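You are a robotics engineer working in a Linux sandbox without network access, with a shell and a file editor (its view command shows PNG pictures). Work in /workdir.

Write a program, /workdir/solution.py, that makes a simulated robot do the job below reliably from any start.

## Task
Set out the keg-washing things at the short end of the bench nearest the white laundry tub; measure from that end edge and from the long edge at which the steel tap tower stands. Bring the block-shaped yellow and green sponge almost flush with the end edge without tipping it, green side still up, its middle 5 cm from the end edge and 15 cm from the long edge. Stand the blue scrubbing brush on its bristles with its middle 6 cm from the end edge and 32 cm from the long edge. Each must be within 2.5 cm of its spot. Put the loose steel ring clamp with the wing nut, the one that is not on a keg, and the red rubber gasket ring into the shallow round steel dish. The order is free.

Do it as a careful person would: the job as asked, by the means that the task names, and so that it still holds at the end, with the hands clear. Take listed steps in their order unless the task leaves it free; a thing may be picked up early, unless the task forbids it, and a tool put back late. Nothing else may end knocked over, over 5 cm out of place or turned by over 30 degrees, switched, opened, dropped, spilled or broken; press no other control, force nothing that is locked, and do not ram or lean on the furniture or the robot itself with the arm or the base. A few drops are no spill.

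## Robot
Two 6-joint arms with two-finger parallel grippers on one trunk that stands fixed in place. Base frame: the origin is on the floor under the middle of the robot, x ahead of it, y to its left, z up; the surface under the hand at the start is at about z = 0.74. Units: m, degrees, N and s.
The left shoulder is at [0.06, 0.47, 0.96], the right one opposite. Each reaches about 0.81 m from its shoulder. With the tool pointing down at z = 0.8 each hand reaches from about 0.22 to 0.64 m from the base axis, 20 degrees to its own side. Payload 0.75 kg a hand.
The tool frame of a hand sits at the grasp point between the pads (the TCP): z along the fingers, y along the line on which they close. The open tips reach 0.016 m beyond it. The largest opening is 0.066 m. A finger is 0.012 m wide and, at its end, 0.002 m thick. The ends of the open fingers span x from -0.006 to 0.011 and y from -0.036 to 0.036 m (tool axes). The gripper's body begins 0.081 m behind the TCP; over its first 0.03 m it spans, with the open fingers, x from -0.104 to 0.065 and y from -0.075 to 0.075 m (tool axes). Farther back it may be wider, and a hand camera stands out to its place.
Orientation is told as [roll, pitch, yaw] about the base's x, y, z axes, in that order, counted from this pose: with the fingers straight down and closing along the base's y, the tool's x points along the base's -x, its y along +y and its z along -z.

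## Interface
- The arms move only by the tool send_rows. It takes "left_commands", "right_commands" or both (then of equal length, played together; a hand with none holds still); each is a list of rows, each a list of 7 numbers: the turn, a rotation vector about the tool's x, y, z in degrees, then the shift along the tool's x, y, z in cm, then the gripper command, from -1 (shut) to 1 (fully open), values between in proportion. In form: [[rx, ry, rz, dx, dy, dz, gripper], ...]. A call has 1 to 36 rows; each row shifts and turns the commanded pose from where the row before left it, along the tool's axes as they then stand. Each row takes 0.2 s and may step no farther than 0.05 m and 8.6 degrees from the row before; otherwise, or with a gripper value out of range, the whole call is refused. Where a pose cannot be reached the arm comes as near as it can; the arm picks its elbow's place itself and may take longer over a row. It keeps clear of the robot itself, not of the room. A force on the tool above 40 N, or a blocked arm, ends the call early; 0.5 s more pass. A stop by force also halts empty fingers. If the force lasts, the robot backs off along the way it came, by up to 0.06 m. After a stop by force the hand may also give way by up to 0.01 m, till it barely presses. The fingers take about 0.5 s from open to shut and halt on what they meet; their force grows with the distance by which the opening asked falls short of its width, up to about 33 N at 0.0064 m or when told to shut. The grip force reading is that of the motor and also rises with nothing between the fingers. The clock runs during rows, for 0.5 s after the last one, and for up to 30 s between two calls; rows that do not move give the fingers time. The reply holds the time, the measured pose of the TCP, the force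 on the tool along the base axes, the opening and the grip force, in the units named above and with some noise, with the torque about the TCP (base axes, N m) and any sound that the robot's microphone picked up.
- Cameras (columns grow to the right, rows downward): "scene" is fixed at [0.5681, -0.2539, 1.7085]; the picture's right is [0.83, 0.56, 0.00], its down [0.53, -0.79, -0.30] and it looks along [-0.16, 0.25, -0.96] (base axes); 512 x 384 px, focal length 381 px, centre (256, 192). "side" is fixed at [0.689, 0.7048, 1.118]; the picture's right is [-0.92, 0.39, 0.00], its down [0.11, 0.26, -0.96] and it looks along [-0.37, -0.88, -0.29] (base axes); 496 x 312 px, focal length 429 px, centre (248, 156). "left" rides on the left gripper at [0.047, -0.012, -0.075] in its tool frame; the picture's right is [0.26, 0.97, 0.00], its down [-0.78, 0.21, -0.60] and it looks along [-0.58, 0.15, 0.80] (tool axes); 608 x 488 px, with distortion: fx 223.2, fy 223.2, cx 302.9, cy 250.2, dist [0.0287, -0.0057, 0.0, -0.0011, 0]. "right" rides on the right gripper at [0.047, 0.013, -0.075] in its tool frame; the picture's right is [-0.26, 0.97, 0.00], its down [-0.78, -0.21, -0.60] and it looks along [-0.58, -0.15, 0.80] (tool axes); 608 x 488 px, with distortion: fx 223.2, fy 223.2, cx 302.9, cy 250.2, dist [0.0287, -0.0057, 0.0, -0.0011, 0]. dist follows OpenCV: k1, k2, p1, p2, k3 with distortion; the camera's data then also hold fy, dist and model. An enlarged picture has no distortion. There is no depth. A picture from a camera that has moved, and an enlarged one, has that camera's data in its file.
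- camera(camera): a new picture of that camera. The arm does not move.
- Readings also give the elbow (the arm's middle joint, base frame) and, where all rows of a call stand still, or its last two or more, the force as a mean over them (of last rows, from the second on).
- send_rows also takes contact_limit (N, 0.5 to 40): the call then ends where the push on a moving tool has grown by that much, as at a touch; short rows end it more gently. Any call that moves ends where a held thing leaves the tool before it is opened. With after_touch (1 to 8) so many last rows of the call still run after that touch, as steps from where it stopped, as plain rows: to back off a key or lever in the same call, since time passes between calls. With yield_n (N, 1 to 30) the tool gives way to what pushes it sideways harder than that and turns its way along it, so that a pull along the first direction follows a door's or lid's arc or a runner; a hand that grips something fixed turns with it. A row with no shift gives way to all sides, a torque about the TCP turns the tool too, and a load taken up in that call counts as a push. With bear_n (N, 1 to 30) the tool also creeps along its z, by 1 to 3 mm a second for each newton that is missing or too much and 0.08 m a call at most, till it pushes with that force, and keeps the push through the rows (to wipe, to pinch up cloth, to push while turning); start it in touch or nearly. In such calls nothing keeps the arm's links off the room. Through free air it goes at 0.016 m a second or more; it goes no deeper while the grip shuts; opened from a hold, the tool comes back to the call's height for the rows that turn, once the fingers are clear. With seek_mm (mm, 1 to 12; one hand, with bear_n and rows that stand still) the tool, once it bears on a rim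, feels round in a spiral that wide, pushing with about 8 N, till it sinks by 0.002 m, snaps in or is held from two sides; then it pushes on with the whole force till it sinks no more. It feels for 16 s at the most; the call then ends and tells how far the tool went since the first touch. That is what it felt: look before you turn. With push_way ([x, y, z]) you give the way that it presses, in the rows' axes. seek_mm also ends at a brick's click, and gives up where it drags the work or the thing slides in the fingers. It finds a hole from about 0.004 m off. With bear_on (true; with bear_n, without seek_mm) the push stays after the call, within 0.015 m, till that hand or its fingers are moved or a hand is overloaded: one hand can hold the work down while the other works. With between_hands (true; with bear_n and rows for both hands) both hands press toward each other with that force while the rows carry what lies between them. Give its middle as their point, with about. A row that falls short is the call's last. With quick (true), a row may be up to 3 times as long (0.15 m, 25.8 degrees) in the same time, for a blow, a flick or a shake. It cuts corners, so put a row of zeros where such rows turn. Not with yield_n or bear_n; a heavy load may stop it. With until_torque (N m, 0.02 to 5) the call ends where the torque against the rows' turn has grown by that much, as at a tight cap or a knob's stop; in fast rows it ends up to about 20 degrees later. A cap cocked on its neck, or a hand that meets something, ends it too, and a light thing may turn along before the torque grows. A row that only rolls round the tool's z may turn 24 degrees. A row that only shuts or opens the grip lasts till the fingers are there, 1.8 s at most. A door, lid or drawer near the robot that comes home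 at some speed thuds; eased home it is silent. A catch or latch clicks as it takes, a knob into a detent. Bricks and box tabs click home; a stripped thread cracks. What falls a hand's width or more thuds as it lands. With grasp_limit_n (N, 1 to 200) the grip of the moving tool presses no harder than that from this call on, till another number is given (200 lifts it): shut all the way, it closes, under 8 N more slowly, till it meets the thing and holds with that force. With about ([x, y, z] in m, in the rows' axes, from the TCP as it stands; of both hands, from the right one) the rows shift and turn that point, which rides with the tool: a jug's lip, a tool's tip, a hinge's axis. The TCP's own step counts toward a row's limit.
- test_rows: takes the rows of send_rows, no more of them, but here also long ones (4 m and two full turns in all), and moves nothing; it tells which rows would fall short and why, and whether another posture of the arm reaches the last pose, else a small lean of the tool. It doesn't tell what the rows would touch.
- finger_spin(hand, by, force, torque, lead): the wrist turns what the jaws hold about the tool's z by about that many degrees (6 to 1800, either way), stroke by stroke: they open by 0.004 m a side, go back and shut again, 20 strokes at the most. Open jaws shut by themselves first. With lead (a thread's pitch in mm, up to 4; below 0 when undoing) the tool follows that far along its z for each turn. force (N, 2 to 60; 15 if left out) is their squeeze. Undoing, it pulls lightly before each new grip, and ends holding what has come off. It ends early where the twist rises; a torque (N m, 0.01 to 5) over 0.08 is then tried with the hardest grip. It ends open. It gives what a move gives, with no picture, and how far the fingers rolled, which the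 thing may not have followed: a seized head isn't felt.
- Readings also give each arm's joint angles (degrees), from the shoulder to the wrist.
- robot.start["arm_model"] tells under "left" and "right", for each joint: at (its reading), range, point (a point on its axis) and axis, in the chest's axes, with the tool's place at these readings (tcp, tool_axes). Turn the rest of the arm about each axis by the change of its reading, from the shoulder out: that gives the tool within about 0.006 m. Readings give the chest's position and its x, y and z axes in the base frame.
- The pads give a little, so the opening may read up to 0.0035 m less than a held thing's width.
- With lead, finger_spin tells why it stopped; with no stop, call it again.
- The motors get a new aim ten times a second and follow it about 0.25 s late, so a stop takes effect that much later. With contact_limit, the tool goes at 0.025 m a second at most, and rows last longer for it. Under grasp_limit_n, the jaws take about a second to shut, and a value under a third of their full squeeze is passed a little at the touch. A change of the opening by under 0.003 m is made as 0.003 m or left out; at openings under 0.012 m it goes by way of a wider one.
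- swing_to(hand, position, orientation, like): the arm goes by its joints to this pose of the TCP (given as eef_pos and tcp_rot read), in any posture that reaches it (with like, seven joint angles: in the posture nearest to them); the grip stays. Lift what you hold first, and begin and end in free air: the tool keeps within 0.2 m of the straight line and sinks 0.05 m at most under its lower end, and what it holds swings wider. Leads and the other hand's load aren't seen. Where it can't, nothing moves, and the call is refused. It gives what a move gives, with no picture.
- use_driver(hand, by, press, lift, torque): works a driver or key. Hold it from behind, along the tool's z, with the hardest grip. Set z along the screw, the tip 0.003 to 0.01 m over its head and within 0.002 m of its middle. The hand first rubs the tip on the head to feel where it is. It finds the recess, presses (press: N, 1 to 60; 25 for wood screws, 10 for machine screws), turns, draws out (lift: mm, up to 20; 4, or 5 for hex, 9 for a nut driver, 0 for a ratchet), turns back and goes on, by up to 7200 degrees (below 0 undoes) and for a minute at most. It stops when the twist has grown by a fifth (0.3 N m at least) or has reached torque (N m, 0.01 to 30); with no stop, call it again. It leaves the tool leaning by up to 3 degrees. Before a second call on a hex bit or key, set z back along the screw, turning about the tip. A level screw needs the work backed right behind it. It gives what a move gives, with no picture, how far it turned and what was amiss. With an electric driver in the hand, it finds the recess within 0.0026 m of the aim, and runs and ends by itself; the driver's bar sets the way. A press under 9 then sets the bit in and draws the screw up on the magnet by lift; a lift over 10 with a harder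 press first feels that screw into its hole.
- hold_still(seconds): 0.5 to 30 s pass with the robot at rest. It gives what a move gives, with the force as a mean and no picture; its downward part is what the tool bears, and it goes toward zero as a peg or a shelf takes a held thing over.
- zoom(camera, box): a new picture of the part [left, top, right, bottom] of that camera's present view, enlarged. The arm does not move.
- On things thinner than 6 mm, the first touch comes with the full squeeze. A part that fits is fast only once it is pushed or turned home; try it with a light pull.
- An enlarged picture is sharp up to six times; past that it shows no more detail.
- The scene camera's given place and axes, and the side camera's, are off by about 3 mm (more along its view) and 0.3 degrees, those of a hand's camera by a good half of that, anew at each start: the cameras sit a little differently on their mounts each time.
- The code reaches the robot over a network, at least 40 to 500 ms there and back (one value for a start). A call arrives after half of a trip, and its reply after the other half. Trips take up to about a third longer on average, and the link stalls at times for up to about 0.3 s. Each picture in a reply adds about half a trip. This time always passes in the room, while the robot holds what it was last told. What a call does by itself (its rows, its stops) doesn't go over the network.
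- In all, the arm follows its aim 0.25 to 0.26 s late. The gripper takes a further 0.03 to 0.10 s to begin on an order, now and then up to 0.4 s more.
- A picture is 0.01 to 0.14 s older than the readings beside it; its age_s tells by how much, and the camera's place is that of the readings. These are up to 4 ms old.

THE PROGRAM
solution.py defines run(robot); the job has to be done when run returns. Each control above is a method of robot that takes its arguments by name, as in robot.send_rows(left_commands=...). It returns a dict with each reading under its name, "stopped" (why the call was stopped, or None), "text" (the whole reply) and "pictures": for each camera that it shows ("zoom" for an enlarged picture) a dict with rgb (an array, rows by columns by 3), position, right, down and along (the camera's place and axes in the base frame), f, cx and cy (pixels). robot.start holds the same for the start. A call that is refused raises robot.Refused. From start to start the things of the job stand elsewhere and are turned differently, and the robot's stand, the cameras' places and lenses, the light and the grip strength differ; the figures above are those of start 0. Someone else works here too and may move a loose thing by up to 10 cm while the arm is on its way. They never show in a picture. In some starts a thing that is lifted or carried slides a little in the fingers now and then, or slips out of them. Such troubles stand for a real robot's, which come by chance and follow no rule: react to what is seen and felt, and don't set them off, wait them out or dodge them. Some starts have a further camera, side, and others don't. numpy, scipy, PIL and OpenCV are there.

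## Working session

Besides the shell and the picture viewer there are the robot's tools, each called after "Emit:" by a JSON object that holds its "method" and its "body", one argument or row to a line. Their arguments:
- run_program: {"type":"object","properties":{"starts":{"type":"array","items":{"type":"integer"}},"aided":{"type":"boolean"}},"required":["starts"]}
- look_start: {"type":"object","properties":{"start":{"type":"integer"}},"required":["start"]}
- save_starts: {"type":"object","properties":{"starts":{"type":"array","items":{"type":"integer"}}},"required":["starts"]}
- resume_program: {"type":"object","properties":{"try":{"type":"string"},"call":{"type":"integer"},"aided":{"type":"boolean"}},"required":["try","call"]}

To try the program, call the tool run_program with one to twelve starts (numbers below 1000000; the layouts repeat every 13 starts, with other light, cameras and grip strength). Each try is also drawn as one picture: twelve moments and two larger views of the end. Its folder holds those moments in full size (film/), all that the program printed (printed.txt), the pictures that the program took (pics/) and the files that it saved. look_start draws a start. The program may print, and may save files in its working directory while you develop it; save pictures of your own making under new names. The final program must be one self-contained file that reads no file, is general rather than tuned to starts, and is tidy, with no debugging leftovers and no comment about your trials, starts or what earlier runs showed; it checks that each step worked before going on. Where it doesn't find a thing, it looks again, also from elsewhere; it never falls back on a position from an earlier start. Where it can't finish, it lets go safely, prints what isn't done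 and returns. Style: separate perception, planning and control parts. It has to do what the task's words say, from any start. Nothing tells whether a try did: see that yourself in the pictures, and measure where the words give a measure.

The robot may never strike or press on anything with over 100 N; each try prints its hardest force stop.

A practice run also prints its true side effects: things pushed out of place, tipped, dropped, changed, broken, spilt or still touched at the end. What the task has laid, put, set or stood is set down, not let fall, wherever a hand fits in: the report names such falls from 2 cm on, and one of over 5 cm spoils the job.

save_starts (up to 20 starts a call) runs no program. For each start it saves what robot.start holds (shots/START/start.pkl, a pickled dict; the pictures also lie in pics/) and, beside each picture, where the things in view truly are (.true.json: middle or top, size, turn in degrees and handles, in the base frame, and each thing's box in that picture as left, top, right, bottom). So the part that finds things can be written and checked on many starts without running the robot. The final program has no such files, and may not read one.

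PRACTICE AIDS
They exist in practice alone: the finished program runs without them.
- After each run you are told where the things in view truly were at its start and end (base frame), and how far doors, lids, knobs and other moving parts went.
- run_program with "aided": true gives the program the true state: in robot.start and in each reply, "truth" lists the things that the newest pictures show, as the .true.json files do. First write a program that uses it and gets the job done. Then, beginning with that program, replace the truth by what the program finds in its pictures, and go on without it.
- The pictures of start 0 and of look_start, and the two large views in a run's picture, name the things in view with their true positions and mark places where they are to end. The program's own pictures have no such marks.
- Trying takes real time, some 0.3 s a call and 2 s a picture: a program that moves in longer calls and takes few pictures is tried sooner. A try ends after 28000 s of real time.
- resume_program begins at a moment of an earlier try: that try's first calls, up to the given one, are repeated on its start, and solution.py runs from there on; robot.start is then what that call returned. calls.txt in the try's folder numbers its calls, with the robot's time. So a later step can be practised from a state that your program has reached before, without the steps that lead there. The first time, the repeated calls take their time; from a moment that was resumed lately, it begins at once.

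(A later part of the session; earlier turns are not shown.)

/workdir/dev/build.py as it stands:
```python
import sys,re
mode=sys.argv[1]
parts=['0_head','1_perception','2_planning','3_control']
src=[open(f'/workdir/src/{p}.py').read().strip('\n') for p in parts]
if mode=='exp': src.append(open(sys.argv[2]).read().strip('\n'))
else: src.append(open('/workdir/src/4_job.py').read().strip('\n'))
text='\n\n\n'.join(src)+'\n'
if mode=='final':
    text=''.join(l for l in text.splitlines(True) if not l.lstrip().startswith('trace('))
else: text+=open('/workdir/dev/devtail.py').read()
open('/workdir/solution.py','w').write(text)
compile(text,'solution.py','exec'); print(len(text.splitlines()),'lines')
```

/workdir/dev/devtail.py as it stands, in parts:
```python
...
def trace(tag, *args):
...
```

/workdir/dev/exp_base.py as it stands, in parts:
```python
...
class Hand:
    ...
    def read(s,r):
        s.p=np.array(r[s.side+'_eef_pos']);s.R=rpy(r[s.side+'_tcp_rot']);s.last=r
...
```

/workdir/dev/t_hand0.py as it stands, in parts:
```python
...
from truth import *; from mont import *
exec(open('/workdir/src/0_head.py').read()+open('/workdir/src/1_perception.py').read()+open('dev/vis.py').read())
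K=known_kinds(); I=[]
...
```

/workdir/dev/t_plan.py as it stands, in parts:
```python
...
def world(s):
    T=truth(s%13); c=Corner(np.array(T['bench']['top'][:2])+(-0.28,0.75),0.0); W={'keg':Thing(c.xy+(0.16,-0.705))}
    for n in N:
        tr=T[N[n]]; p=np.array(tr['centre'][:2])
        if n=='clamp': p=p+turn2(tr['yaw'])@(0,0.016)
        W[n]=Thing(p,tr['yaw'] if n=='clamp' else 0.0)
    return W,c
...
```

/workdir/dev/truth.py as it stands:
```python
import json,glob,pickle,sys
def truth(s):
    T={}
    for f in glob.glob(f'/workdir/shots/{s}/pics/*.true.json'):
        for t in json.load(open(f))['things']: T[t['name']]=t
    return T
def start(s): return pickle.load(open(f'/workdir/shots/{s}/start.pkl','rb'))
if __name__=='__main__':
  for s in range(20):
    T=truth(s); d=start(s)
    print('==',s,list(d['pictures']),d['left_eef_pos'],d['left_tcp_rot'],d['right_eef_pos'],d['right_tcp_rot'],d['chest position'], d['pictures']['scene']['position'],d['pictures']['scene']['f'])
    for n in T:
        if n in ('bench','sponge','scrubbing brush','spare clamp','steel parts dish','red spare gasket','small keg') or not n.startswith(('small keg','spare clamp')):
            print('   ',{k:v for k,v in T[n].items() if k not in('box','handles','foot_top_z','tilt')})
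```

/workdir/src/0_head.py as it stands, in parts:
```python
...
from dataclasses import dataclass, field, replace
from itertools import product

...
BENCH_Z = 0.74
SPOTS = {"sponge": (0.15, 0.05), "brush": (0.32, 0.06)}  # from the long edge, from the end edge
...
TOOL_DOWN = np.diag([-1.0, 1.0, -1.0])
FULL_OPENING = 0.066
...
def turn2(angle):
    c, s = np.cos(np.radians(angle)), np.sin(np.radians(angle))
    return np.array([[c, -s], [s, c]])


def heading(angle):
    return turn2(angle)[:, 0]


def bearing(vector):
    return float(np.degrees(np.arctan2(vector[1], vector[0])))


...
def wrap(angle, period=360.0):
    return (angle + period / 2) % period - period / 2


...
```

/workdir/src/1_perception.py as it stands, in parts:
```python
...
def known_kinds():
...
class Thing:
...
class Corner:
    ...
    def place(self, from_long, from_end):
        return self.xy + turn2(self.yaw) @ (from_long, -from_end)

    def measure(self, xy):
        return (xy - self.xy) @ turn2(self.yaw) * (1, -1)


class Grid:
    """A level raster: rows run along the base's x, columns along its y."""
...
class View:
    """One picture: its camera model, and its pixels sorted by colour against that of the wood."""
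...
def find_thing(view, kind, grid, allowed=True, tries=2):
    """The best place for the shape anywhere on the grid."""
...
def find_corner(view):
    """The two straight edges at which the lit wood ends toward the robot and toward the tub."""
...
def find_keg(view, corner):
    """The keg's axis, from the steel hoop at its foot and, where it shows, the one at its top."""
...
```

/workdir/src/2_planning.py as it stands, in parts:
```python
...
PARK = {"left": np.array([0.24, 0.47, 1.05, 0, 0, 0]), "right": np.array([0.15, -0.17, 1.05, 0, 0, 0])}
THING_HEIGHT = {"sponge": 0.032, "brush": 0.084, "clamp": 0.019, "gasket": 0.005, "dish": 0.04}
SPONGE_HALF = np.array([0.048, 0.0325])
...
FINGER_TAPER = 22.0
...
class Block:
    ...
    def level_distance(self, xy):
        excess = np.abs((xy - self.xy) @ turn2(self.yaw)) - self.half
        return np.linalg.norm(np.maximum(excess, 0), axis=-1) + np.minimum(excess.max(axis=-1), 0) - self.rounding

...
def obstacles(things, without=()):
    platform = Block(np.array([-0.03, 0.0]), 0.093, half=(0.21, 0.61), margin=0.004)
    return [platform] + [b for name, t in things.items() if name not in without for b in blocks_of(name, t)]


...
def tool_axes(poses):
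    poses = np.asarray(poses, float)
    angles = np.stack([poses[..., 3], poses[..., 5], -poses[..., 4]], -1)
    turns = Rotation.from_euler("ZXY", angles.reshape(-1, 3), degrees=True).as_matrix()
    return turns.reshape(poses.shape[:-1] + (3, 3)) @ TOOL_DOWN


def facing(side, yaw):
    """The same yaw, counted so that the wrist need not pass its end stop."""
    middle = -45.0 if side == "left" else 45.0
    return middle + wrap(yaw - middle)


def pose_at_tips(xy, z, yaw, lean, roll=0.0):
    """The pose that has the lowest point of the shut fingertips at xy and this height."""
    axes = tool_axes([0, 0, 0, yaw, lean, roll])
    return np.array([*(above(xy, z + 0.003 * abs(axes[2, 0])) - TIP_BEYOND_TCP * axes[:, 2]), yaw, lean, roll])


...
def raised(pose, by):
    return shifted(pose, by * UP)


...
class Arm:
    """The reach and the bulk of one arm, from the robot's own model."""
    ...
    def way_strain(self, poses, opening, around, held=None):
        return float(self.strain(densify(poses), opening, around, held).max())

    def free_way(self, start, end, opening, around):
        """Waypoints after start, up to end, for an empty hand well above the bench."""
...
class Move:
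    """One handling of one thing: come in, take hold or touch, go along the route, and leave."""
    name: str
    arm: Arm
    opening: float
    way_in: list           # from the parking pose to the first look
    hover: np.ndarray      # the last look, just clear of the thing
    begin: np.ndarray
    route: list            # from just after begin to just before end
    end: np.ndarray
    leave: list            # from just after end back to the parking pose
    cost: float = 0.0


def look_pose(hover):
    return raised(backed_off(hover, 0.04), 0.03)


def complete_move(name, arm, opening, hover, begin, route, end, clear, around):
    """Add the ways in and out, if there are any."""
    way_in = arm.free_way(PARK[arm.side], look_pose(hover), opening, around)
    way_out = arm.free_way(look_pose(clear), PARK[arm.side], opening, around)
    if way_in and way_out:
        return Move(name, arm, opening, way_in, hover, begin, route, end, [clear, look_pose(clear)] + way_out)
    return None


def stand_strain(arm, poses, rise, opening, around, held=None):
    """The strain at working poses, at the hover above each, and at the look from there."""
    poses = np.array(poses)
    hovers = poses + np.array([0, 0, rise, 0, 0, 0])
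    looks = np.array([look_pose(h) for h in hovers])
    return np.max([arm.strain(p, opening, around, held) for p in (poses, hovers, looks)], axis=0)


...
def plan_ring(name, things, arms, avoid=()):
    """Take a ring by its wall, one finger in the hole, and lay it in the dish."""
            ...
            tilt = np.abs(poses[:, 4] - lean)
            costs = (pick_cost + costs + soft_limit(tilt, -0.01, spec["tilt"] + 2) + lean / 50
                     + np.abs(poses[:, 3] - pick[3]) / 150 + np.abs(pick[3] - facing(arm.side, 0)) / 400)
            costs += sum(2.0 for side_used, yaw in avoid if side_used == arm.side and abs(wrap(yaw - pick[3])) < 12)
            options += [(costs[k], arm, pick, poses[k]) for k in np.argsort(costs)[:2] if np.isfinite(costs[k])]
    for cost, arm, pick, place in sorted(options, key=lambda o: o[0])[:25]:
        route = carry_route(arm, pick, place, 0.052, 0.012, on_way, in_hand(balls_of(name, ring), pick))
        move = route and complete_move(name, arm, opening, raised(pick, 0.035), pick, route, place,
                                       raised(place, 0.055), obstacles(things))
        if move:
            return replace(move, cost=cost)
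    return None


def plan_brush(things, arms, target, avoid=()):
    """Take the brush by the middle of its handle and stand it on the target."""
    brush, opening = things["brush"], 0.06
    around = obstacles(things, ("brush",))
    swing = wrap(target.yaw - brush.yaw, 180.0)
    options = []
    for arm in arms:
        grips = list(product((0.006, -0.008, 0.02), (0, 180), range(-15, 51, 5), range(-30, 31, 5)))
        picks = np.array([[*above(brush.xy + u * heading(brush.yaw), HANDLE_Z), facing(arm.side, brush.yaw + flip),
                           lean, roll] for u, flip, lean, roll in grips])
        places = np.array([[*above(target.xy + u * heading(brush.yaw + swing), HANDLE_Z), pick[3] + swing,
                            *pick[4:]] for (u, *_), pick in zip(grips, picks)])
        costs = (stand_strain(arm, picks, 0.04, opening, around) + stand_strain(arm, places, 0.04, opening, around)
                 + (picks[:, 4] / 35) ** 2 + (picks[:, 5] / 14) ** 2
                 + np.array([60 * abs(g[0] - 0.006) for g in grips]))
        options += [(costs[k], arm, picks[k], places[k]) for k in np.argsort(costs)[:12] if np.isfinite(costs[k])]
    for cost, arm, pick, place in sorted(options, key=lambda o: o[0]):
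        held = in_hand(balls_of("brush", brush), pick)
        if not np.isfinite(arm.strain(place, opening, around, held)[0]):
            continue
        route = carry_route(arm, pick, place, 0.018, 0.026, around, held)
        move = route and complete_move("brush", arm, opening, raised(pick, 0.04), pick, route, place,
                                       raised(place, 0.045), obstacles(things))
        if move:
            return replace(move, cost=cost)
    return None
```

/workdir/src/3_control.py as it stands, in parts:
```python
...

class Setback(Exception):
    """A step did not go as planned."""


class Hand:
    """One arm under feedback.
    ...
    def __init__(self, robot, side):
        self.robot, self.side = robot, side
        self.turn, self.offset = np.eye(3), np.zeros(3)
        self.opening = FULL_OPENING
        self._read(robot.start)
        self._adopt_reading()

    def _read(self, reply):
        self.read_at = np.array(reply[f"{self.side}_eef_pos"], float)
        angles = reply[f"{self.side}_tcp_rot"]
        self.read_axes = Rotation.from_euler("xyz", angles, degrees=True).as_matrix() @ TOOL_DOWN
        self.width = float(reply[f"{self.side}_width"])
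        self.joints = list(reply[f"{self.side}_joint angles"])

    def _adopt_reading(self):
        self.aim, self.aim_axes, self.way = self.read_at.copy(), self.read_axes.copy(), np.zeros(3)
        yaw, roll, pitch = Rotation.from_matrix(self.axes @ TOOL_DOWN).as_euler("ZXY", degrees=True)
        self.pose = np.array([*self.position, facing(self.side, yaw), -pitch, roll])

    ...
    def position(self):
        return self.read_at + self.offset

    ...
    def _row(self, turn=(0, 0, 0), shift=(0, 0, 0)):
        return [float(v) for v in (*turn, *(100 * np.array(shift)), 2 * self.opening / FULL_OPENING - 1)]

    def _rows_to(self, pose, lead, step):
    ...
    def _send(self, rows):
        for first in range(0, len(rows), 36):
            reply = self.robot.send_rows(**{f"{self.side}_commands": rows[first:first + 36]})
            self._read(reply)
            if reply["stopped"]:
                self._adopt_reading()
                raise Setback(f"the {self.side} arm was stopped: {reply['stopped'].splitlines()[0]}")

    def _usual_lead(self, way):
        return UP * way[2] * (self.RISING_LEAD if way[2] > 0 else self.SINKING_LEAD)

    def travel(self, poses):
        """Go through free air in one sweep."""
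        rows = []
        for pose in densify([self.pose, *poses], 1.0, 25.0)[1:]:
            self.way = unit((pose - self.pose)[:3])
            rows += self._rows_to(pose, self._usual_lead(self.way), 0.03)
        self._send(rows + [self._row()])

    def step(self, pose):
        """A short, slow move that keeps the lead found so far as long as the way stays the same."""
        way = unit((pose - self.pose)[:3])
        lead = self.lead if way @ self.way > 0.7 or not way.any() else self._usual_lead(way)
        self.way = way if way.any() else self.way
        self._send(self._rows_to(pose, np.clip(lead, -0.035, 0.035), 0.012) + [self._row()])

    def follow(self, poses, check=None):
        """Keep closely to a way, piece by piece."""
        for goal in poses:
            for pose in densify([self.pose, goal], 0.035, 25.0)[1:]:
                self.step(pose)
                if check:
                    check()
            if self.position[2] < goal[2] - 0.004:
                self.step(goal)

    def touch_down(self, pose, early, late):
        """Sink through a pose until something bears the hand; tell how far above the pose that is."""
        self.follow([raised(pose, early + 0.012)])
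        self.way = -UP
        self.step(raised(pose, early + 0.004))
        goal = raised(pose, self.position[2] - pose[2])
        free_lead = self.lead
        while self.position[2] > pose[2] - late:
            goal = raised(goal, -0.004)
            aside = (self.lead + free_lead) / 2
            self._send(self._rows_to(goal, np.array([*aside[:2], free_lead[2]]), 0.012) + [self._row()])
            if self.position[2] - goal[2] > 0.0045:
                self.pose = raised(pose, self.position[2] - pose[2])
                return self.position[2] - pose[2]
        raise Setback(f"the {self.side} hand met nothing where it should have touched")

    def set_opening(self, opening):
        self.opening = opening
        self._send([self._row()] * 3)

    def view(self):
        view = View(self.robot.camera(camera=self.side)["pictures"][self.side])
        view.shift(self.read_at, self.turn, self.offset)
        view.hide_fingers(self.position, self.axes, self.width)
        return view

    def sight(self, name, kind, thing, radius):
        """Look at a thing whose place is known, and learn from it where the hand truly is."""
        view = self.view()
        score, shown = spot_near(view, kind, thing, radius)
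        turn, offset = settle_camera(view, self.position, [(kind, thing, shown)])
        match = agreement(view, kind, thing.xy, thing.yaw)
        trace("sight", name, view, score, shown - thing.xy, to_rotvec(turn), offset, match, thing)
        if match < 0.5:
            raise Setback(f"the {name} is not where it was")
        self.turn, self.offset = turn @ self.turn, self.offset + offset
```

View /tmp/a.png

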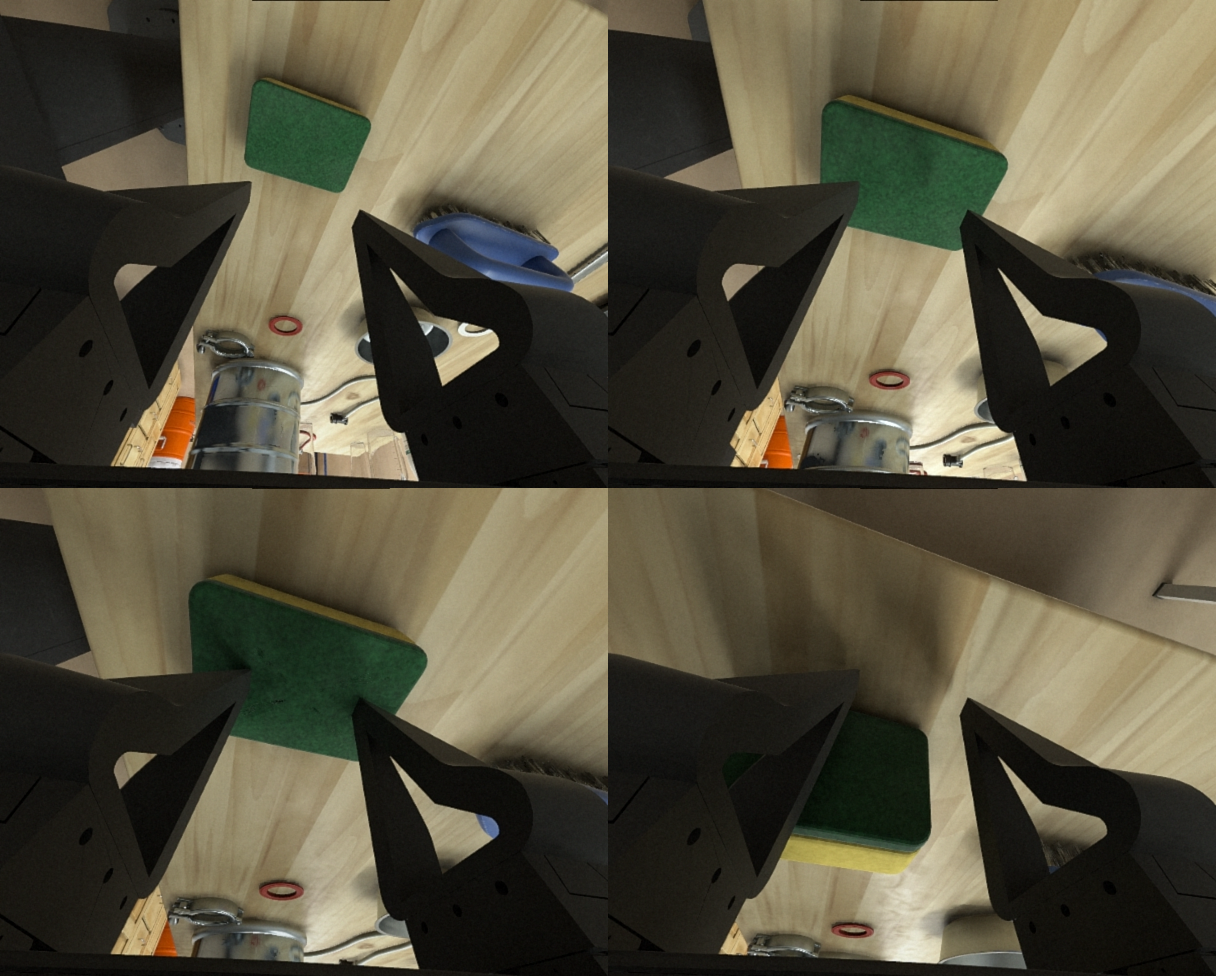

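```bash
cd /workdir; python - <<'EOF'
p='/workdir/src/2_planning.py'; s=open(p).read()
s=s.replace('''    leave: list            # from just after end back to the parking pose
''','''    leave: list            # from just after end till clear of the thing
    way_out: list          # from there back to the parking pose
''')
a=s.index('def complete_move'); b=s.index('def stand_strain')
s=s[:a]+'''def complete_move(name, arm, opening, hover, begin, route, end, leave, around):
    """Add the ways in and out, if there are any."""
    way_in = arm.free_way(PARK[arm.side], look_pose(hover), opening, around)
    way_out = arm.free_way(look_pose(leave[-1]), PARK[arm.side], opening, around)
    if way_in and way_out:
        return Move(name, arm, opening, way_in, hover, begin, route, end, leave, [look_pose(leave[-1])] + way_out)
    return None


'''+s[b:]
s=s.replace("raised(place, 0.055), obstacles(things))","[raised(place, 0.055)], obstacles(things))")
s=s.replace("raised(place, 0.045), obstacles(things))","[raised(place, 0.045)], obstacles(things))")
s=s.replace("def plan_brush(things, arms, target, avoid=()):","def plan_brush(things, arms, target):")
s=s.rstrip()+'''


PUSH_HEIGHT = 0.009
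PUSH_GAP = 0.018
LONG_SIDE = dict(depth=SPONGE_HALF[1], opening=0.052, slant=24.0)
SHORT_SIDE = dict(depth=SPONGE_HALF[0], opening=0.028, slant=10.0)
PUSHES = {0: SHORT_SIDE, 90: LONG_SIDE, 180: SHORT_SIDE, 270: LONG_SIDE}   # by their way in the sponge's axes


def pusher_pose(sponge, way, stance, gap=0.0):
    """Both fingertips low behind the sponge, with their sloping front edges this gap from its side."""
    arm, flip, lean, roll = stance
    slope = max(np.tan(np.radians(FINGER_TAPER - lean)), 0)
    behind = PUSHES[way]["depth"] + 0.006 + slope * (THING_HEIGHT["sponge"] - PUSH_HEIGHT) + gap
    height = PUSH_HEIGHT + PUSHES[way]["opening"] / 4 * abs(np.sin(np.radians(roll)))
    return pose_at_tips(sponge.xy - behind * heading(sponge.yaw + way), height,
                        facing(arm.side, sponge.yaw + way + flip), -lean if flip else lean, roll)


def can_slide(source, target, corner, around):
    """Whether the sponge stays well on the bench and gets no nearer to anything than it may."""
    rim = np.array(list(product(np.linspace(-1, 1, 5), np.linspace(-1, 1, 4)))) * (SPONGE_HALF - 0.002)
    track = np.linspace(source.xy, target.xy, 16)[:, None] + rim @ turn2(source.yaw).T
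    gaps = np.min([b.level_distance(track).min(axis=1) - b.margin for b in around], axis=0)
    inside = np.minimum(corner.measure(source.xy), 0.045) - 0.001
    return gaps.min() >= min(gaps[0] - 0.001, 0.008) and (corner.measure(target.xy) >= inside).all()


def plan_push(source, target, way, things, arms, limit):
    """One straight push of the sponge."""
    around, opening = obstacles(things, ("sponge",)), PUSHES[way]["opening"]
    stances = list(product(arms, (180, 0), range(-25, 56, 10), (0, 10, -10)))
    costs = np.array([((lean - 18) / 25) ** 2 + (roll / 12) ** 2 + 0.5 * (flip == 0) for _, flip, lean, roll in stances])
    middle = Thing((source.xy + target.xy) / 2, (source.yaw + target.yaw) / 2)
    strains = np.zeros(len(stances))
    for sponge, gap in ((source, PUSH_GAP), (target, 0.0), (middle, 0.0)):
        for arm in arms:
            left = [k for k, s in enumerate(stances) if s[0] is arm and costs[k] + strains[k] < limit]
            if left:
                poses = [pusher_pose(sponge, way, stances[k], gap) for k in left]
                strains[left] = np.maximum(strains[left], stand_strain(arm, poses, 0.04, opening, around))
    costs += strains
    for k in [k for k in np.argsort(costs)[:4] if costs[k] < limit]:
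        begin, touch, end, back = (pusher_pose(sponge, way, stances[k], gap) for sponge, gap in
                                   ((source, PUSH_GAP), (source, 0.0), (target, 0.0), (target, PUSH_GAP)))
        arm = stances[k][0]
        if np.isfinite(arm.way_strain([begin, touch, end, back, raised(back, 0.04)], opening, around)):
            move = complete_move("sponge", arm, opening, raised(begin, 0.04), begin, [touch], end,
                                 [back, raised(back, 0.04)], around)
            if move:
                return replace(move, cost=costs[k])
    return None


def plan_sponge(things, arms, corner, limit):
    """Search for a few straight pushes that bring the sponge to its spot, and give the first."""
    goal = corner.place(*SPOTS["sponge"])
    around = obstacles(things, ("sponge",))

    def slant_to(sponge, xy, way):
        return abs(wrap(bearing(xy - sponge.xy) - sponge.yaw - way)) / PUSHES[way]["slant"]

    def effort(sponge, xy, way):
        return 1 + 4 * np.linalg.norm(xy - sponge.xy) + 0.3 * slant_to(sponge, xy, way) ** 2

    def effort_left(sponge):
        distance = np.linalg.norm(goal - sponge.xy)
        direct = [effort(sponge, goal, way) for way in PUSHES if slant_to(sponge, goal, way) <= 1]
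        return 0.0 if distance < 0.006 else direct[0] if direct else 2.2 + 5 * distance

    def pushes_from(sponge):
        for way, spec in PUSHES.items():
            ends = [sponge.xy + length * heading(sponge.yaw + way + share * spec["slant"])
                    for length in np.arange(0.015, 0.25, 0.015) for share in (-1, -0.5, 0, 0.5, 1)]
            for xy in ends + [goal] * bool(slant_to(sponge, goal, way) <= 1):
                most = 150 * np.linalg.norm(xy - sponge.xy)
                yield way, Thing(xy, sponge.yaw + np.clip(wrap(corner.yaw - sponge.yaw, 90.0), -most, most))

    queue, reached, order, budget = [], set(), count(), 250

    def branch(sponge, spent, first):
        for way, target in pushes_from(sponge):
            total = spent + effort(sponge, target.xy, way)
            heappush(queue, (total + effort_left(target), next(order), total, sponge, way, target, first))

    branch(things["sponge"], 0.0, None)
    while queue and budget:
        _, _, spent, source, way, target, first = heappop(queue)
        cell = tuple(np.round((target.xy - goal) / 0.012))
        if cell in reached or not can_slide(source, target, corner, around):
            continue
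        budget -= 1
        move = plan_push(source, target, way, things, arms, limit)
        if move and effort_left(target) == 0:
            return first or move
        if move:
            reached.add(cell)
            branch(target, spent, first or move)
    return None
'''
open(p,'w').write(s)
p='/workdir/src/0_head.py'; s=open(p).read()
s=s.replace("from itertools import product","from heapq import heappop, heappush\nfrom itertools import count, product")
open(p,'w').write(s)
EOF
cat > dev/t_push.py <<'EOF'
from t_plan import *
np.set_printoptions(precision=3,suppress=True)
def chain(W,c,arms):
    out=''
    for leg in range(5):
        if np.linalg.norm(W['sponge'].xy-c.place(*SPOTS['sponge']))<0.008: return out,True
        t=time.time(); m=plan_sponge(W,arms,c,6.0) or plan_sponge(W,arms,c,np.inf)
        if m is None: return out+f' NONE {time.time()-t:.1f}s',False
        d=(m.end-m.route[0])[:2]; out+=f" [{m.arm.side[0]} {(100*d).round(1)} {m.begin[3:].round().astype(int)} c{m.cost:.1f} {time.time()-t:.1f}s]"
        W['sponge']=Thing(W['sponge'].xy+d,W['sponge'].yaw)
    return out,False
if __name__=='__main__':
  for s in range(13):
    for placed in (0,1):
        W,c=world(s); arms=[Arm(x,start(s)) for x in ('left','right')]
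        del W['gasket'],W['clamp']
        if placed: W['brush']=Thing(c.place(*SPOTS['brush']),0.0)
        print(s,placed,chain(W,c,arms)[0])
EOF
cd dev; python t_push.py
```

```text
0 0  [l [3.7 8.2] [-90  -5   0] c0.4 0.1s]
0 1  [l [3.7 8.2] [-90  -5   0] c0.4 0.1s]
1 0  [l [ 2.2 10.3] [-90  -5   0] c0.3 0.1s]
1 1  [l [ 2.2 10.3] [-90  -5   0] c0.3 0.1s]
2 0  [l [0.  8.9] [-90  -5   0] c0.3 0.1s]
2 1  [l [0.  8.9] [-90  -5   0] c0.3 0.1s]
3 0  [l [0.  4.5] [-90 -15   0] c0.0 0.1s] [l [9. 0.] [-180    5    0] c1.0 0.1s]
3 1  [l [9. 0.] [-180    5    0] c0.9 0.1s] [l [0.  4.5] [-90  -5   0] c0.3 0.1s]
4 0  [l [4.5 0. ] [0 5 0] c0.8 0.1s] [l [1.3 7.7] [-90  -5   0] c0.3 0.1s]
4 1  [l [4.5 0. ] [0 5 0] c0.8 0.1s] [l [1.3 7.7] [-90  -5   0] c0.3 0.1s]
5 0  [l [-4.7 11. ] [-90   5  10] c1.5 0.1s]
5 1  [l [-4.7 11. ] [-90   5  10] c1.5 0.1s]
6 0  [l [3. 0.] [-180   -5    0] c0.3 0.1s] [l [0.7 5.1] [-90 -15   0] c0.0 0.1s]
6 1  [l [3. 0.] [-180   -5    0] c0.3 0.1s] [l [0.7 5.1] [-90 -15   0] c0.0 0.1s]
7 0  NONE 9.4s
7 1  [l [-2.4 21.5] [-90  25  10] c4.5 0.1s]
8 0  [l [7.5 0. ] [ 0 -5  0] c1.3 0.1s] [l [0.4 5.4] [-90 -15   0] c0.0 0.1s]
8 1  [l [7.5 0. ] [ 0 -5  0] c1.3 0.1s] [l [0.4 5.4] [-90 -15   0] c0.0 0.1s]
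9 0  [r [0. 3.] [-90 -15   0] c0.0 0.2s] [l [ 3.1 14.7] [-90  15  10] c2.5 0.1s]
9 1  [l [ 3.5 17.6] [-90  25  10] c3.8 0.1s]
10 0  [l [10.5  0. ] [-180    5    0] c1.0 0.1s] [l [1.1 9. ] [-90 -15   0] c0.0 0.1s]
10 1  [l [10.5  0. ] [-180    5    0] c1.0 0.1s] [l [1.1 9. ] [-90 -15   0] c0.0 0.1s]
11 0  [l [6. 0.] [-180    5    0] c0.8 0.1s] [l [ 1.6 10.5] [-90  -5   0] c0.3 0.1s]
11 1  [l [6. 0.] [-180    5    0] c0.8 0.1s] [l [ 1.6 10.5] [-90  -5   0] c0.3 0.1s]
12 0  [l [6. 0.] [-180    5    0] c0.8 0.1s] [l [ 1.5 14.3] [-90   5   0] c0.8 0.1s]
12 1  [l [6. 0.] [-180    5    0] c0.8 0.1s] [l [ 1.5 14.3] [-90   5   0] c0.8 0.1s]
```

```bash
cd /workdir; python - <<'EOF'
p='/workdir/src/3_control.py'; s=open(p).read()
a=s.index('    def touch_down'); b=s.index('    def view(self)')
s=s[:a]+'''    def touch_down(self, pose, early, late):
        """Sink toward a pose till something bears the hand; tell how far above the pose that is."""
        self.follow([raised(pose, early + 0.012)])
        self.step(raised(pose, early))
        lead, stalls = self.lead, 0
        while self.position[2] > pose[2] - late:
            height = self.position[2]
            lead[:2] = (lead[:2] + self.lead[:2]) / 2
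            self._send(self._rows_to(raised(self.pose, -0.004), lead, 0.012) + [self._row()])
            stalls = stalls + 1 if height - self.position[2] < 0.0013 else 0
            if stalls > 1 or stalls and self.lead[2] < -0.013:
                lead[2] = -0.009
                self._send(self._rows_to(raised(pose, self.position[2] - pose[2]), lead, 0.012))
                return self.position[2] - pose[2]
        raise Setback(f"the {self.side} hand met nothing where it should have touched")

    def set_opening(self, opening):
        self.opening = opening
        self._send([self._row()] * 4)

    def grip(self, name):
        self.set_opening(0.0)
        low, high = GRIP_WIDTHS[name]
        trace("grip", name, self.width)
        if not low <= self.width <= high:
            raise Setback(f"the fingers did not get a proper hold of the {name}")
        self.held_width = self.width

    def release(self, opening):
        self.held_width = None
        self.set_opening(opening)

    def resettle(self, pose):
        """Go to a pose by the joints, so that the aim is known again after a stop."""
        angles = Rotation.from_matrix(tool_axes(pose) @ TOOL_DOWN).as_euler("xyz", degrees=True)
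        self._read(self.robot.swing_to(hand=self.side, position=pose[:3].tolist(), orientation=angles.tolist(),
                                       like=self.joints))
        self.aim, self.aim_axes, self.pose, self.aim_known = pose[:3].copy(), tool_axes(pose), pose.copy(), True

    def park(self, way):
        self.turn, self.offset = np.eye(3), np.zeros(3)
        self.travel(way)
        if not self.aim_known:
            self.resettle(way[-1])

'''+s[b:]
s=s.replace('''class Setback(Exception):''','''GRIP_WIDTHS = {"gasket": (0.002, 0.016), "clamp": (0.005, 0.02), "brush": (0.014, 0.034)}


class Setback(Exception):''')
s=s.replace('''        self.opening = FULL_OPENING
        self._read(robot.start)
        self._adopt_reading()
''','''        self.opening, self.held_width = FULL_OPENING, None
        self._read(robot.start)
        self._adopt_reading()
        self.aim_known = True
''')
s=s.replace('''        self.aim, self.aim_axes, self.way = self.read_at.copy(), self.read_axes.copy(), np.zeros(3)
''','''        self.aim, self.aim_axes, self.aim_known = self.read_at.copy(), self.read_axes.copy(), False
        self.way = np.zeros(3)
''')
s=s.replace('''            if reply["stopped"]:
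                self._adopt_reading()
                raise Setback(f"the {self.side} arm was stopped: {reply['stopped'].splitlines()[0]}")
''','''            if reply["stopped"]:
                self._adopt_reading()
            if self.held_width and self.width < 0.4 * self.held_width:
                self.held_width = None
                raise Setback(f"the {self.side} hand lost what it held")
            if reply["stopped"]:
                raise Setback(f"the {self.side} arm was stopped: {reply['stopped'].splitlines()[0]}")
''')
s=s.replace('''    def follow(self, poses, check=None):''','''    def follow(self, poses):''').replace('''                if check:
                    check()
''','')
s=s.rstrip()+'''


class Handling:
    """Carries out one planned move, and brings the hand back safely whatever happens."""

    def __init__(self, hand, move, things, kinds):
        self.hand, self.move, self.things, self.kinds = hand, move, things, kinds
        self.passed = []

    def perform(self):
        """Tell whether every step went as planned."""
        try:
            self.approach()
            {"sponge": self.push, "brush": self.stand}.get(self.move.name, self.lay_in_dish)()
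            self.hand.follow(self.move.leave)
            self.hand.park(self.move.way_out)
            return True
        except Setback as setback:
            print(f"{self.move.name}: {setback}")
            self.withdraw()
            return False

    def sight(self, name, radius):
        self.hand.sight(name, self.kinds[name], self.things[name], radius)

    def approach(self):
        self.hand.opening = self.move.opening
        self.hand.travel(self.move.way_in)
        self.sight(self.move.name, 0.04)
        self.hand.follow([self.move.hover])
        self.sight(self.move.name, 0.014)

    def carry(self):
        self.hand.grip(self.move.name)
        for pose in self.move.route:
            self.hand.follow([pose])
            self.passed.append(pose)

    def lay_in_dish(self):
        hand, move = self.hand, self.move
        height = hand.touch_down(move.begin, 0.008, 0.02)
        trace("pick height", round(height, 4))
        self.carry()
        self.sight("dish", 0.035)
        height = hand.touch_down(move.end, 0.014, 0.025)
        trace("place height", round(height, 4))
        hand.release(0.022)

    def stand(self):
        hand, move = self.hand, self.move
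        hand.follow([raised(move.begin, 0.012), move.begin])
        self.carry()
        height = hand.touch_down(move.end, 0.004, 0.025)
        trace("place height", round(height, 4))
        hand.release(move.opening)

    def push(self):
        hand, move = self.hand, self.move
        hand.follow([raised(move.begin, 0.012), move.begin])
        hand.follow([*move.route, move.end])

    def withdraw(self):
        """Put back what is still held, then rise and go to the parking pose."""
        hand, arm = self.hand, self.move.arm
        if hand.held_width:
            try:
                hand.follow(self.passed[::-1])
                hand.touch_down(self.move.begin, 0.008, 0.025)
            except Setback:
                pass
        if hand.opening == 0 and hand.width > 0.002:
            hand.release(self.move.opening)
        start = hand.pose
        clear = raised(start, max(BENCH_Z + 0.12 - start[2], 0.0))
        way = arm.free_way(clear, PARK[arm.side], hand.opening, obstacles(self.things))
        hand.follow([clear])
        hand.park(way or [raised(clear, 0.1), PARK[arm.side]])
'''
open(p,'w').write(s)
EOF
cat > src/4_job.py <<'EOF'
# --------------------------------------------------------------------------------------------------
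# The job
# --------------------------------------------------------------------------------------------------

ORDER = ("gasket", "clamp", "brush", "sponge")
LEAST_MATCH = 0.55
NEAR_ENOUGH = 0.013


class Job:
    def __init__(self, robot):
        self.robot = robot
        self.kinds = known_kinds()
        self.hands = {side: Hand(robot, side) for side in PARK}
        self.arms = [Arm(side, robot.start) for side in PARK]
        self.corner = None
        self.things = {}
        self.laid = set()
        self.tries = {name: [] for name in ORDER}

    def survey(self):
        view = View(self.robot.camera(camera="scene")["pictures"]["scene"])
        if self.corner is None:
            self.corner = find_corner(view)
            self.things["keg"] = find_keg(view, self.corner)
        grid = Grid((0.2, -0.55), (0.85, 0.5), 0.002)
        allowed = (self.corner.measure(grid.xy) > 0).all(axis=-1)
        allowed &= np.linalg.norm(grid.xy - self.things["keg"].xy, axis=-1) > 0.14
        for name in ("dish", *ORDER):
            where = allowed
            if name == "clamp" and "dish" in self.things:
                where = allowed & (np.linalg.norm(grid.xy - self.things["dish"].xy, axis=-1) > 0.095)
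            thing = find_thing(view, self.kinds[name], grid, where)
            self.things.pop(name, None)
            if thing.match >= LEAST_MATCH:
                self.things[name] = thing
        trace("survey", " ".join(f"{n}={t.xy}/{t.yaw:.0f}/{t.match:.2f}" for n, t in self.things.items() if n != "keg"))

    def is_done(self, name):
        thing = self.things.get(name)
        if name in SPOTS:
            return thing is not None and np.linalg.norm(thing.xy - self.corner.place(*SPOTS[name])) < NEAR_ENOUGH
        if thing is None:
            return name in self.laid
        return np.linalg.norm(thing.xy - self.things["dish"].xy) < 0.055

    def plan(self, name):
        if name not in self.things:
            return None
        if name == "sponge":
            return (plan_sponge(self.things, self.arms, self.corner, 6.0)
                    or plan_sponge(self.things, self.arms, self.corner, np.inf))
        if name == "brush":
            return plan_brush(self.things, self.arms, Thing(self.corner.place(*SPOTS[name]), self.corner.yaw))
        return plan_ring(name, self.things, self.arms, self.tries[name])

    def work(self):
        for side, hand in self.hands.items():
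            hand.park([PARK[side]])
        self.survey()
        while True:
            open_steps = [n for n in ORDER if not self.is_done(n) and len(self.tries[n]) < 5]
            move = next(filter(None, map(self.plan, open_steps)), None)
            if move is None:
                break
            trace("MOVE", move.name, move.arm.side, move.begin.round(3), move.end.round(3), round(move.cost, 1))
            self.tries[move.name].append((move.arm.side, move.begin[3]))
            if Handling(self.hands[move.arm.side], move, self.things, self.kinds).perform():
                self.laid.add(move.name)
            self.survey()
        print("not done:", [n for n in ORDER if not self.is_done(n)])


def run(robot):
    Job(robot).work()
EOF
python dev/build.py dev
```

```text
1266 lines
```

Emit:
{"method": "run_program", "body": {
  "starts": [0],
  "aided": true
}}

```text
start 0: the program ran to its end; ended at 239 s after 151 calls; force stops 1, the hardest at 43 N; side effects: none; picture: runs/008_start0/film.png
truly, at the start (base frame, m): sponge middle [0.38, 0.103, 0.756]; bench top [0.55, -0.515, 0.74], turned 90.0 degrees; scrubbing brush middle [0.598, 0.057, 0.782], turned -180.0 degrees; spare clamp middle [0.35, -0.29, 0.749], turned 163.0 degrees; steel parts dish middle [0.626, -0.151, 0.76], turned -105.0 degrees; red spare gasket middle [0.438, -0.214, 0.742], turned 58.0 degrees; small keg clamp jaw middle [0.433, -0.449, 1.057], turned to -0.2 degrees (shut 0.0, open 115.0); spare clamp swing bolt middle [0.302, -0.298, 0.75], turned to 0.1 degrees (shut 0.0, open 95.0); small keg gas post middle [0.416, -0.462, 1.081], turned to 0.0 degrees (shut 0.0, open 180.0); small keg clamp wing nut middle [0.481, -0.441, 1.057], turned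 to 4.7 degrees (shut 0.0, open 2520.0); spare clamp jaw middle [0.342, -0.327, 0.749], turned to -0.1 degrees (shut 0.0, open 115.0); spare clamp wing nut middle [0.293, -0.327, 0.75], turned to 46.0 degrees (shut 0.0, open 2520.0); small keg cap middle [0.43, -0.471, 0.983], turned 90.0 degrees; small keg clamp middle [0.43, -0.487, 1.057], turned -8.0 degrees; small keg middle [0.43, -0.47, 0.898], turned 90.0 degrees; small keg beer post middle [0.455, -0.498, 1.194], turned to 0.0 degrees (shut 0.0, open 180.0)
truly, at the end (base frame, m): sponge middle [0.421, 0.192, 0.756]; bench top [0.55, -0.515, 0.74], turned 90.0 degrees; scrubbing brush middle [0.59, 0.175, 0.782], turned -180.0 degrees; spare clamp middle [0.587, -0.137, 0.752], turned -116.0 degrees; steel parts dish middle [0.61, -0.152, 0.76], turned -105.0 degrees; red spare gasket middle [0.614, -0.17, 0.744], turned 81.0 degrees; small keg gas post middle [0.416, -0.462, 1.081], turned to 0.0 degrees (shut 0.0, open 180.0); small keg clamp jaw middle [0.433, -0.449, 1.057], turned to -0.2 degrees (shut 0.0, open 115.0); small keg cap middle [0.43, -0.471, 0.983], turned 90.0 degrees; small keg clamp middle [0.43, -0.487, 1.057], turned -8.0 degrees; small keg clamp wing nut middle [0.481, -0.441, 1.057], turned to 4.7 degrees (shut 0.0, open 2520.0); small keg middle [0.43, -0.47, 0.898], turned 90.0 degrees
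truly, parts that move: small keg clamp jaw turns from 0 (shut) to 115 (open) degrees: -0.2 at the start, -0.2 to -0.2 on the way, -0.2 at the end; spare clamp swing bolt turns from 0 (shut) to 95 (open) degrees: 0.1 at the start, -0 to 0.1 on the way, -0 at the end; small keg gas post turns from 0 (shut) to 180 (open) degrees: 0 at the start, 0 to 0 on the way, 0 at the end; small keg clamp wing nut turns from 0 (shut) to 2520 (open) degrees: 4.7 at the start, 4.7 to 4.7 on the way, 4.7 at the end; spare clamp jaw turns from 0 (shut) to 115 (open) degrees: -0.1 at the start, -0.1 to -0 on the way, -0 at the end; spare clamp wing nut turns from 0 (shut) to 2520 (open) degrees: 46 at the start, 46 to 46.9 on the way, 46.9 at the end; small keg beer post turns from 0 (shut) to 180 (open) degrees: 0 at the start, 0 to 0 on the way, 0 at the end; dial turns from 0 (shut) to 355 (open) degrees: 0 at the start, 0 to 0 on the way, 0 at the end
  0.   ] [ 0.589 -0.125  0.764 60.    20.     0.   ] 4.3
  sight clamp score=0.64 d=[-20.   8.] turn=[-1.1 -1.9  3.6] off=[10.4 -2.1  4.5] match=0.88
  sight clamp score=0.56 d=[ 0. -6.] turn=[-0.2 -0.2  0.9] off=[-0.9  6.  -1.6] match=0.86
clamp: the right arm was stopped: stopped in row 2 (right hand): the force on the tool passed its limit at 43 N (the readings are from after the stop); the commanded pose is now the measured one
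  survey dish=[ 0.626 -0.15 ]/0/0.95 gasket=[ 0.63  -0.169]/0/1.00 clamp=[ 0.353 -0.307]/162/0.89 brush=[0.605 0.058]/0/1.00 sponge=[0.386 0.106]/-1/0.99
  MOVE clamp right [  0.364  -0.275   0.76  -27.59   20.      0.   ] [ 0.586 -0.127  0.764 60.    20.     0.   ] 4.8
  sight clamp score=0.65 d=[-20.   8.] turn=[-1.1 -2.5  3.3] off=[10.7 -2.2  6.7] match=0.85
  sight clamp score=0.58 d=[ 0. -6.] turn=[0.3 0.4 2. ] off=[ 0.   5.7 -3.5] match=0.83
  pick height -0.0004
  grip clamp 0.0092
  sight dish score=0.26 d=[ 6. -2.] turn=[-0.5 -1.7 -0.5] off=[-5.8 -0.8 -6.1] match=0.66
  place height 0.0009
  survey dish=[ 0.616 -0.151]/0/0.94 gasket=[ 0.62 -0.17]/0/0.59 brush=[0.605 0.058]/0/1.00 sponge=[0.386 0.106]/-0/0.99
  MOVE brush left [ 0.611  0.058  0.813  0.121 45.    -5.   ] [ 0.602  0.176  0.813  0.    45.    -5.   ] 3.1
  sight brush score=0.64 d=[0. 2.] turn=[-1.9  0.9  0.6] off=[1.6 1.4 4.2] match=1.00
  sight brush score=-0.10 d=[-6. 12.] turn=[ 2.6 -0.8 -2.6] off=[  2.7   3.7 -19.7] match=-0.16
brush: the brush is not where it was
  survey dish=[ 0.616 -0.151]/0/0.94 gasket=[ 0.62 -0.17]/0/0.59 brush=[0.556 0.096]/-0/1.00 sponge=[0.386 0.106]/-0/0.99
  MOVE brush left [ 0.562  0.096  0.813 -0.184 25.     0.   ] [ 0.602  0.176  0.813  0.    25.     0.   ] 0.6
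  sight brush score=0.73 d=[-6.  6.] turn=[-1.9  0.4  0.5] off=[ 3.5 -2.   6.4] match=1.00
  sight brush score=0.81 d=[ 2. -2.] turn=[-0.4  0.4  0.5] off=[0.9 2.2 0.2] match=0.99
  grip brush 0.0224
  place height 0.002
  survey dish=[ 0.616 -0.151]/0/0.94 gasket=[ 0.62 -0.17]/0/0.60 brush=[0.597 0.177]/0/1.00 sponge=[0.386 0.106]/-0/0.99
  MOVE sponge left [  0.385   0.041   0.765 -90.458  -5.      0.   ] [  0.423   0.141   0.765 -90.     -5.      0.   ] 0.4
  sight sponge score=0.69 d=[2. 8.] turn=[-1.   0.5  0.1] off=[-1.8 -5.2  6.9] match=1.00
  sight sponge score=0.62 d=[ 0. -2.] turn=[-0.7 -0.1  0.7] off=[1.3 2.9 0.1] match=1.00
  survey dish=[ 0.616 -0.151]/0/0.94 gasket=[ 0.62 -0.17]/0/0.59 brush=[0.597 0.177]/0/0.99 sponge=[0.427 0.195]/1/0.99
not done: []
```

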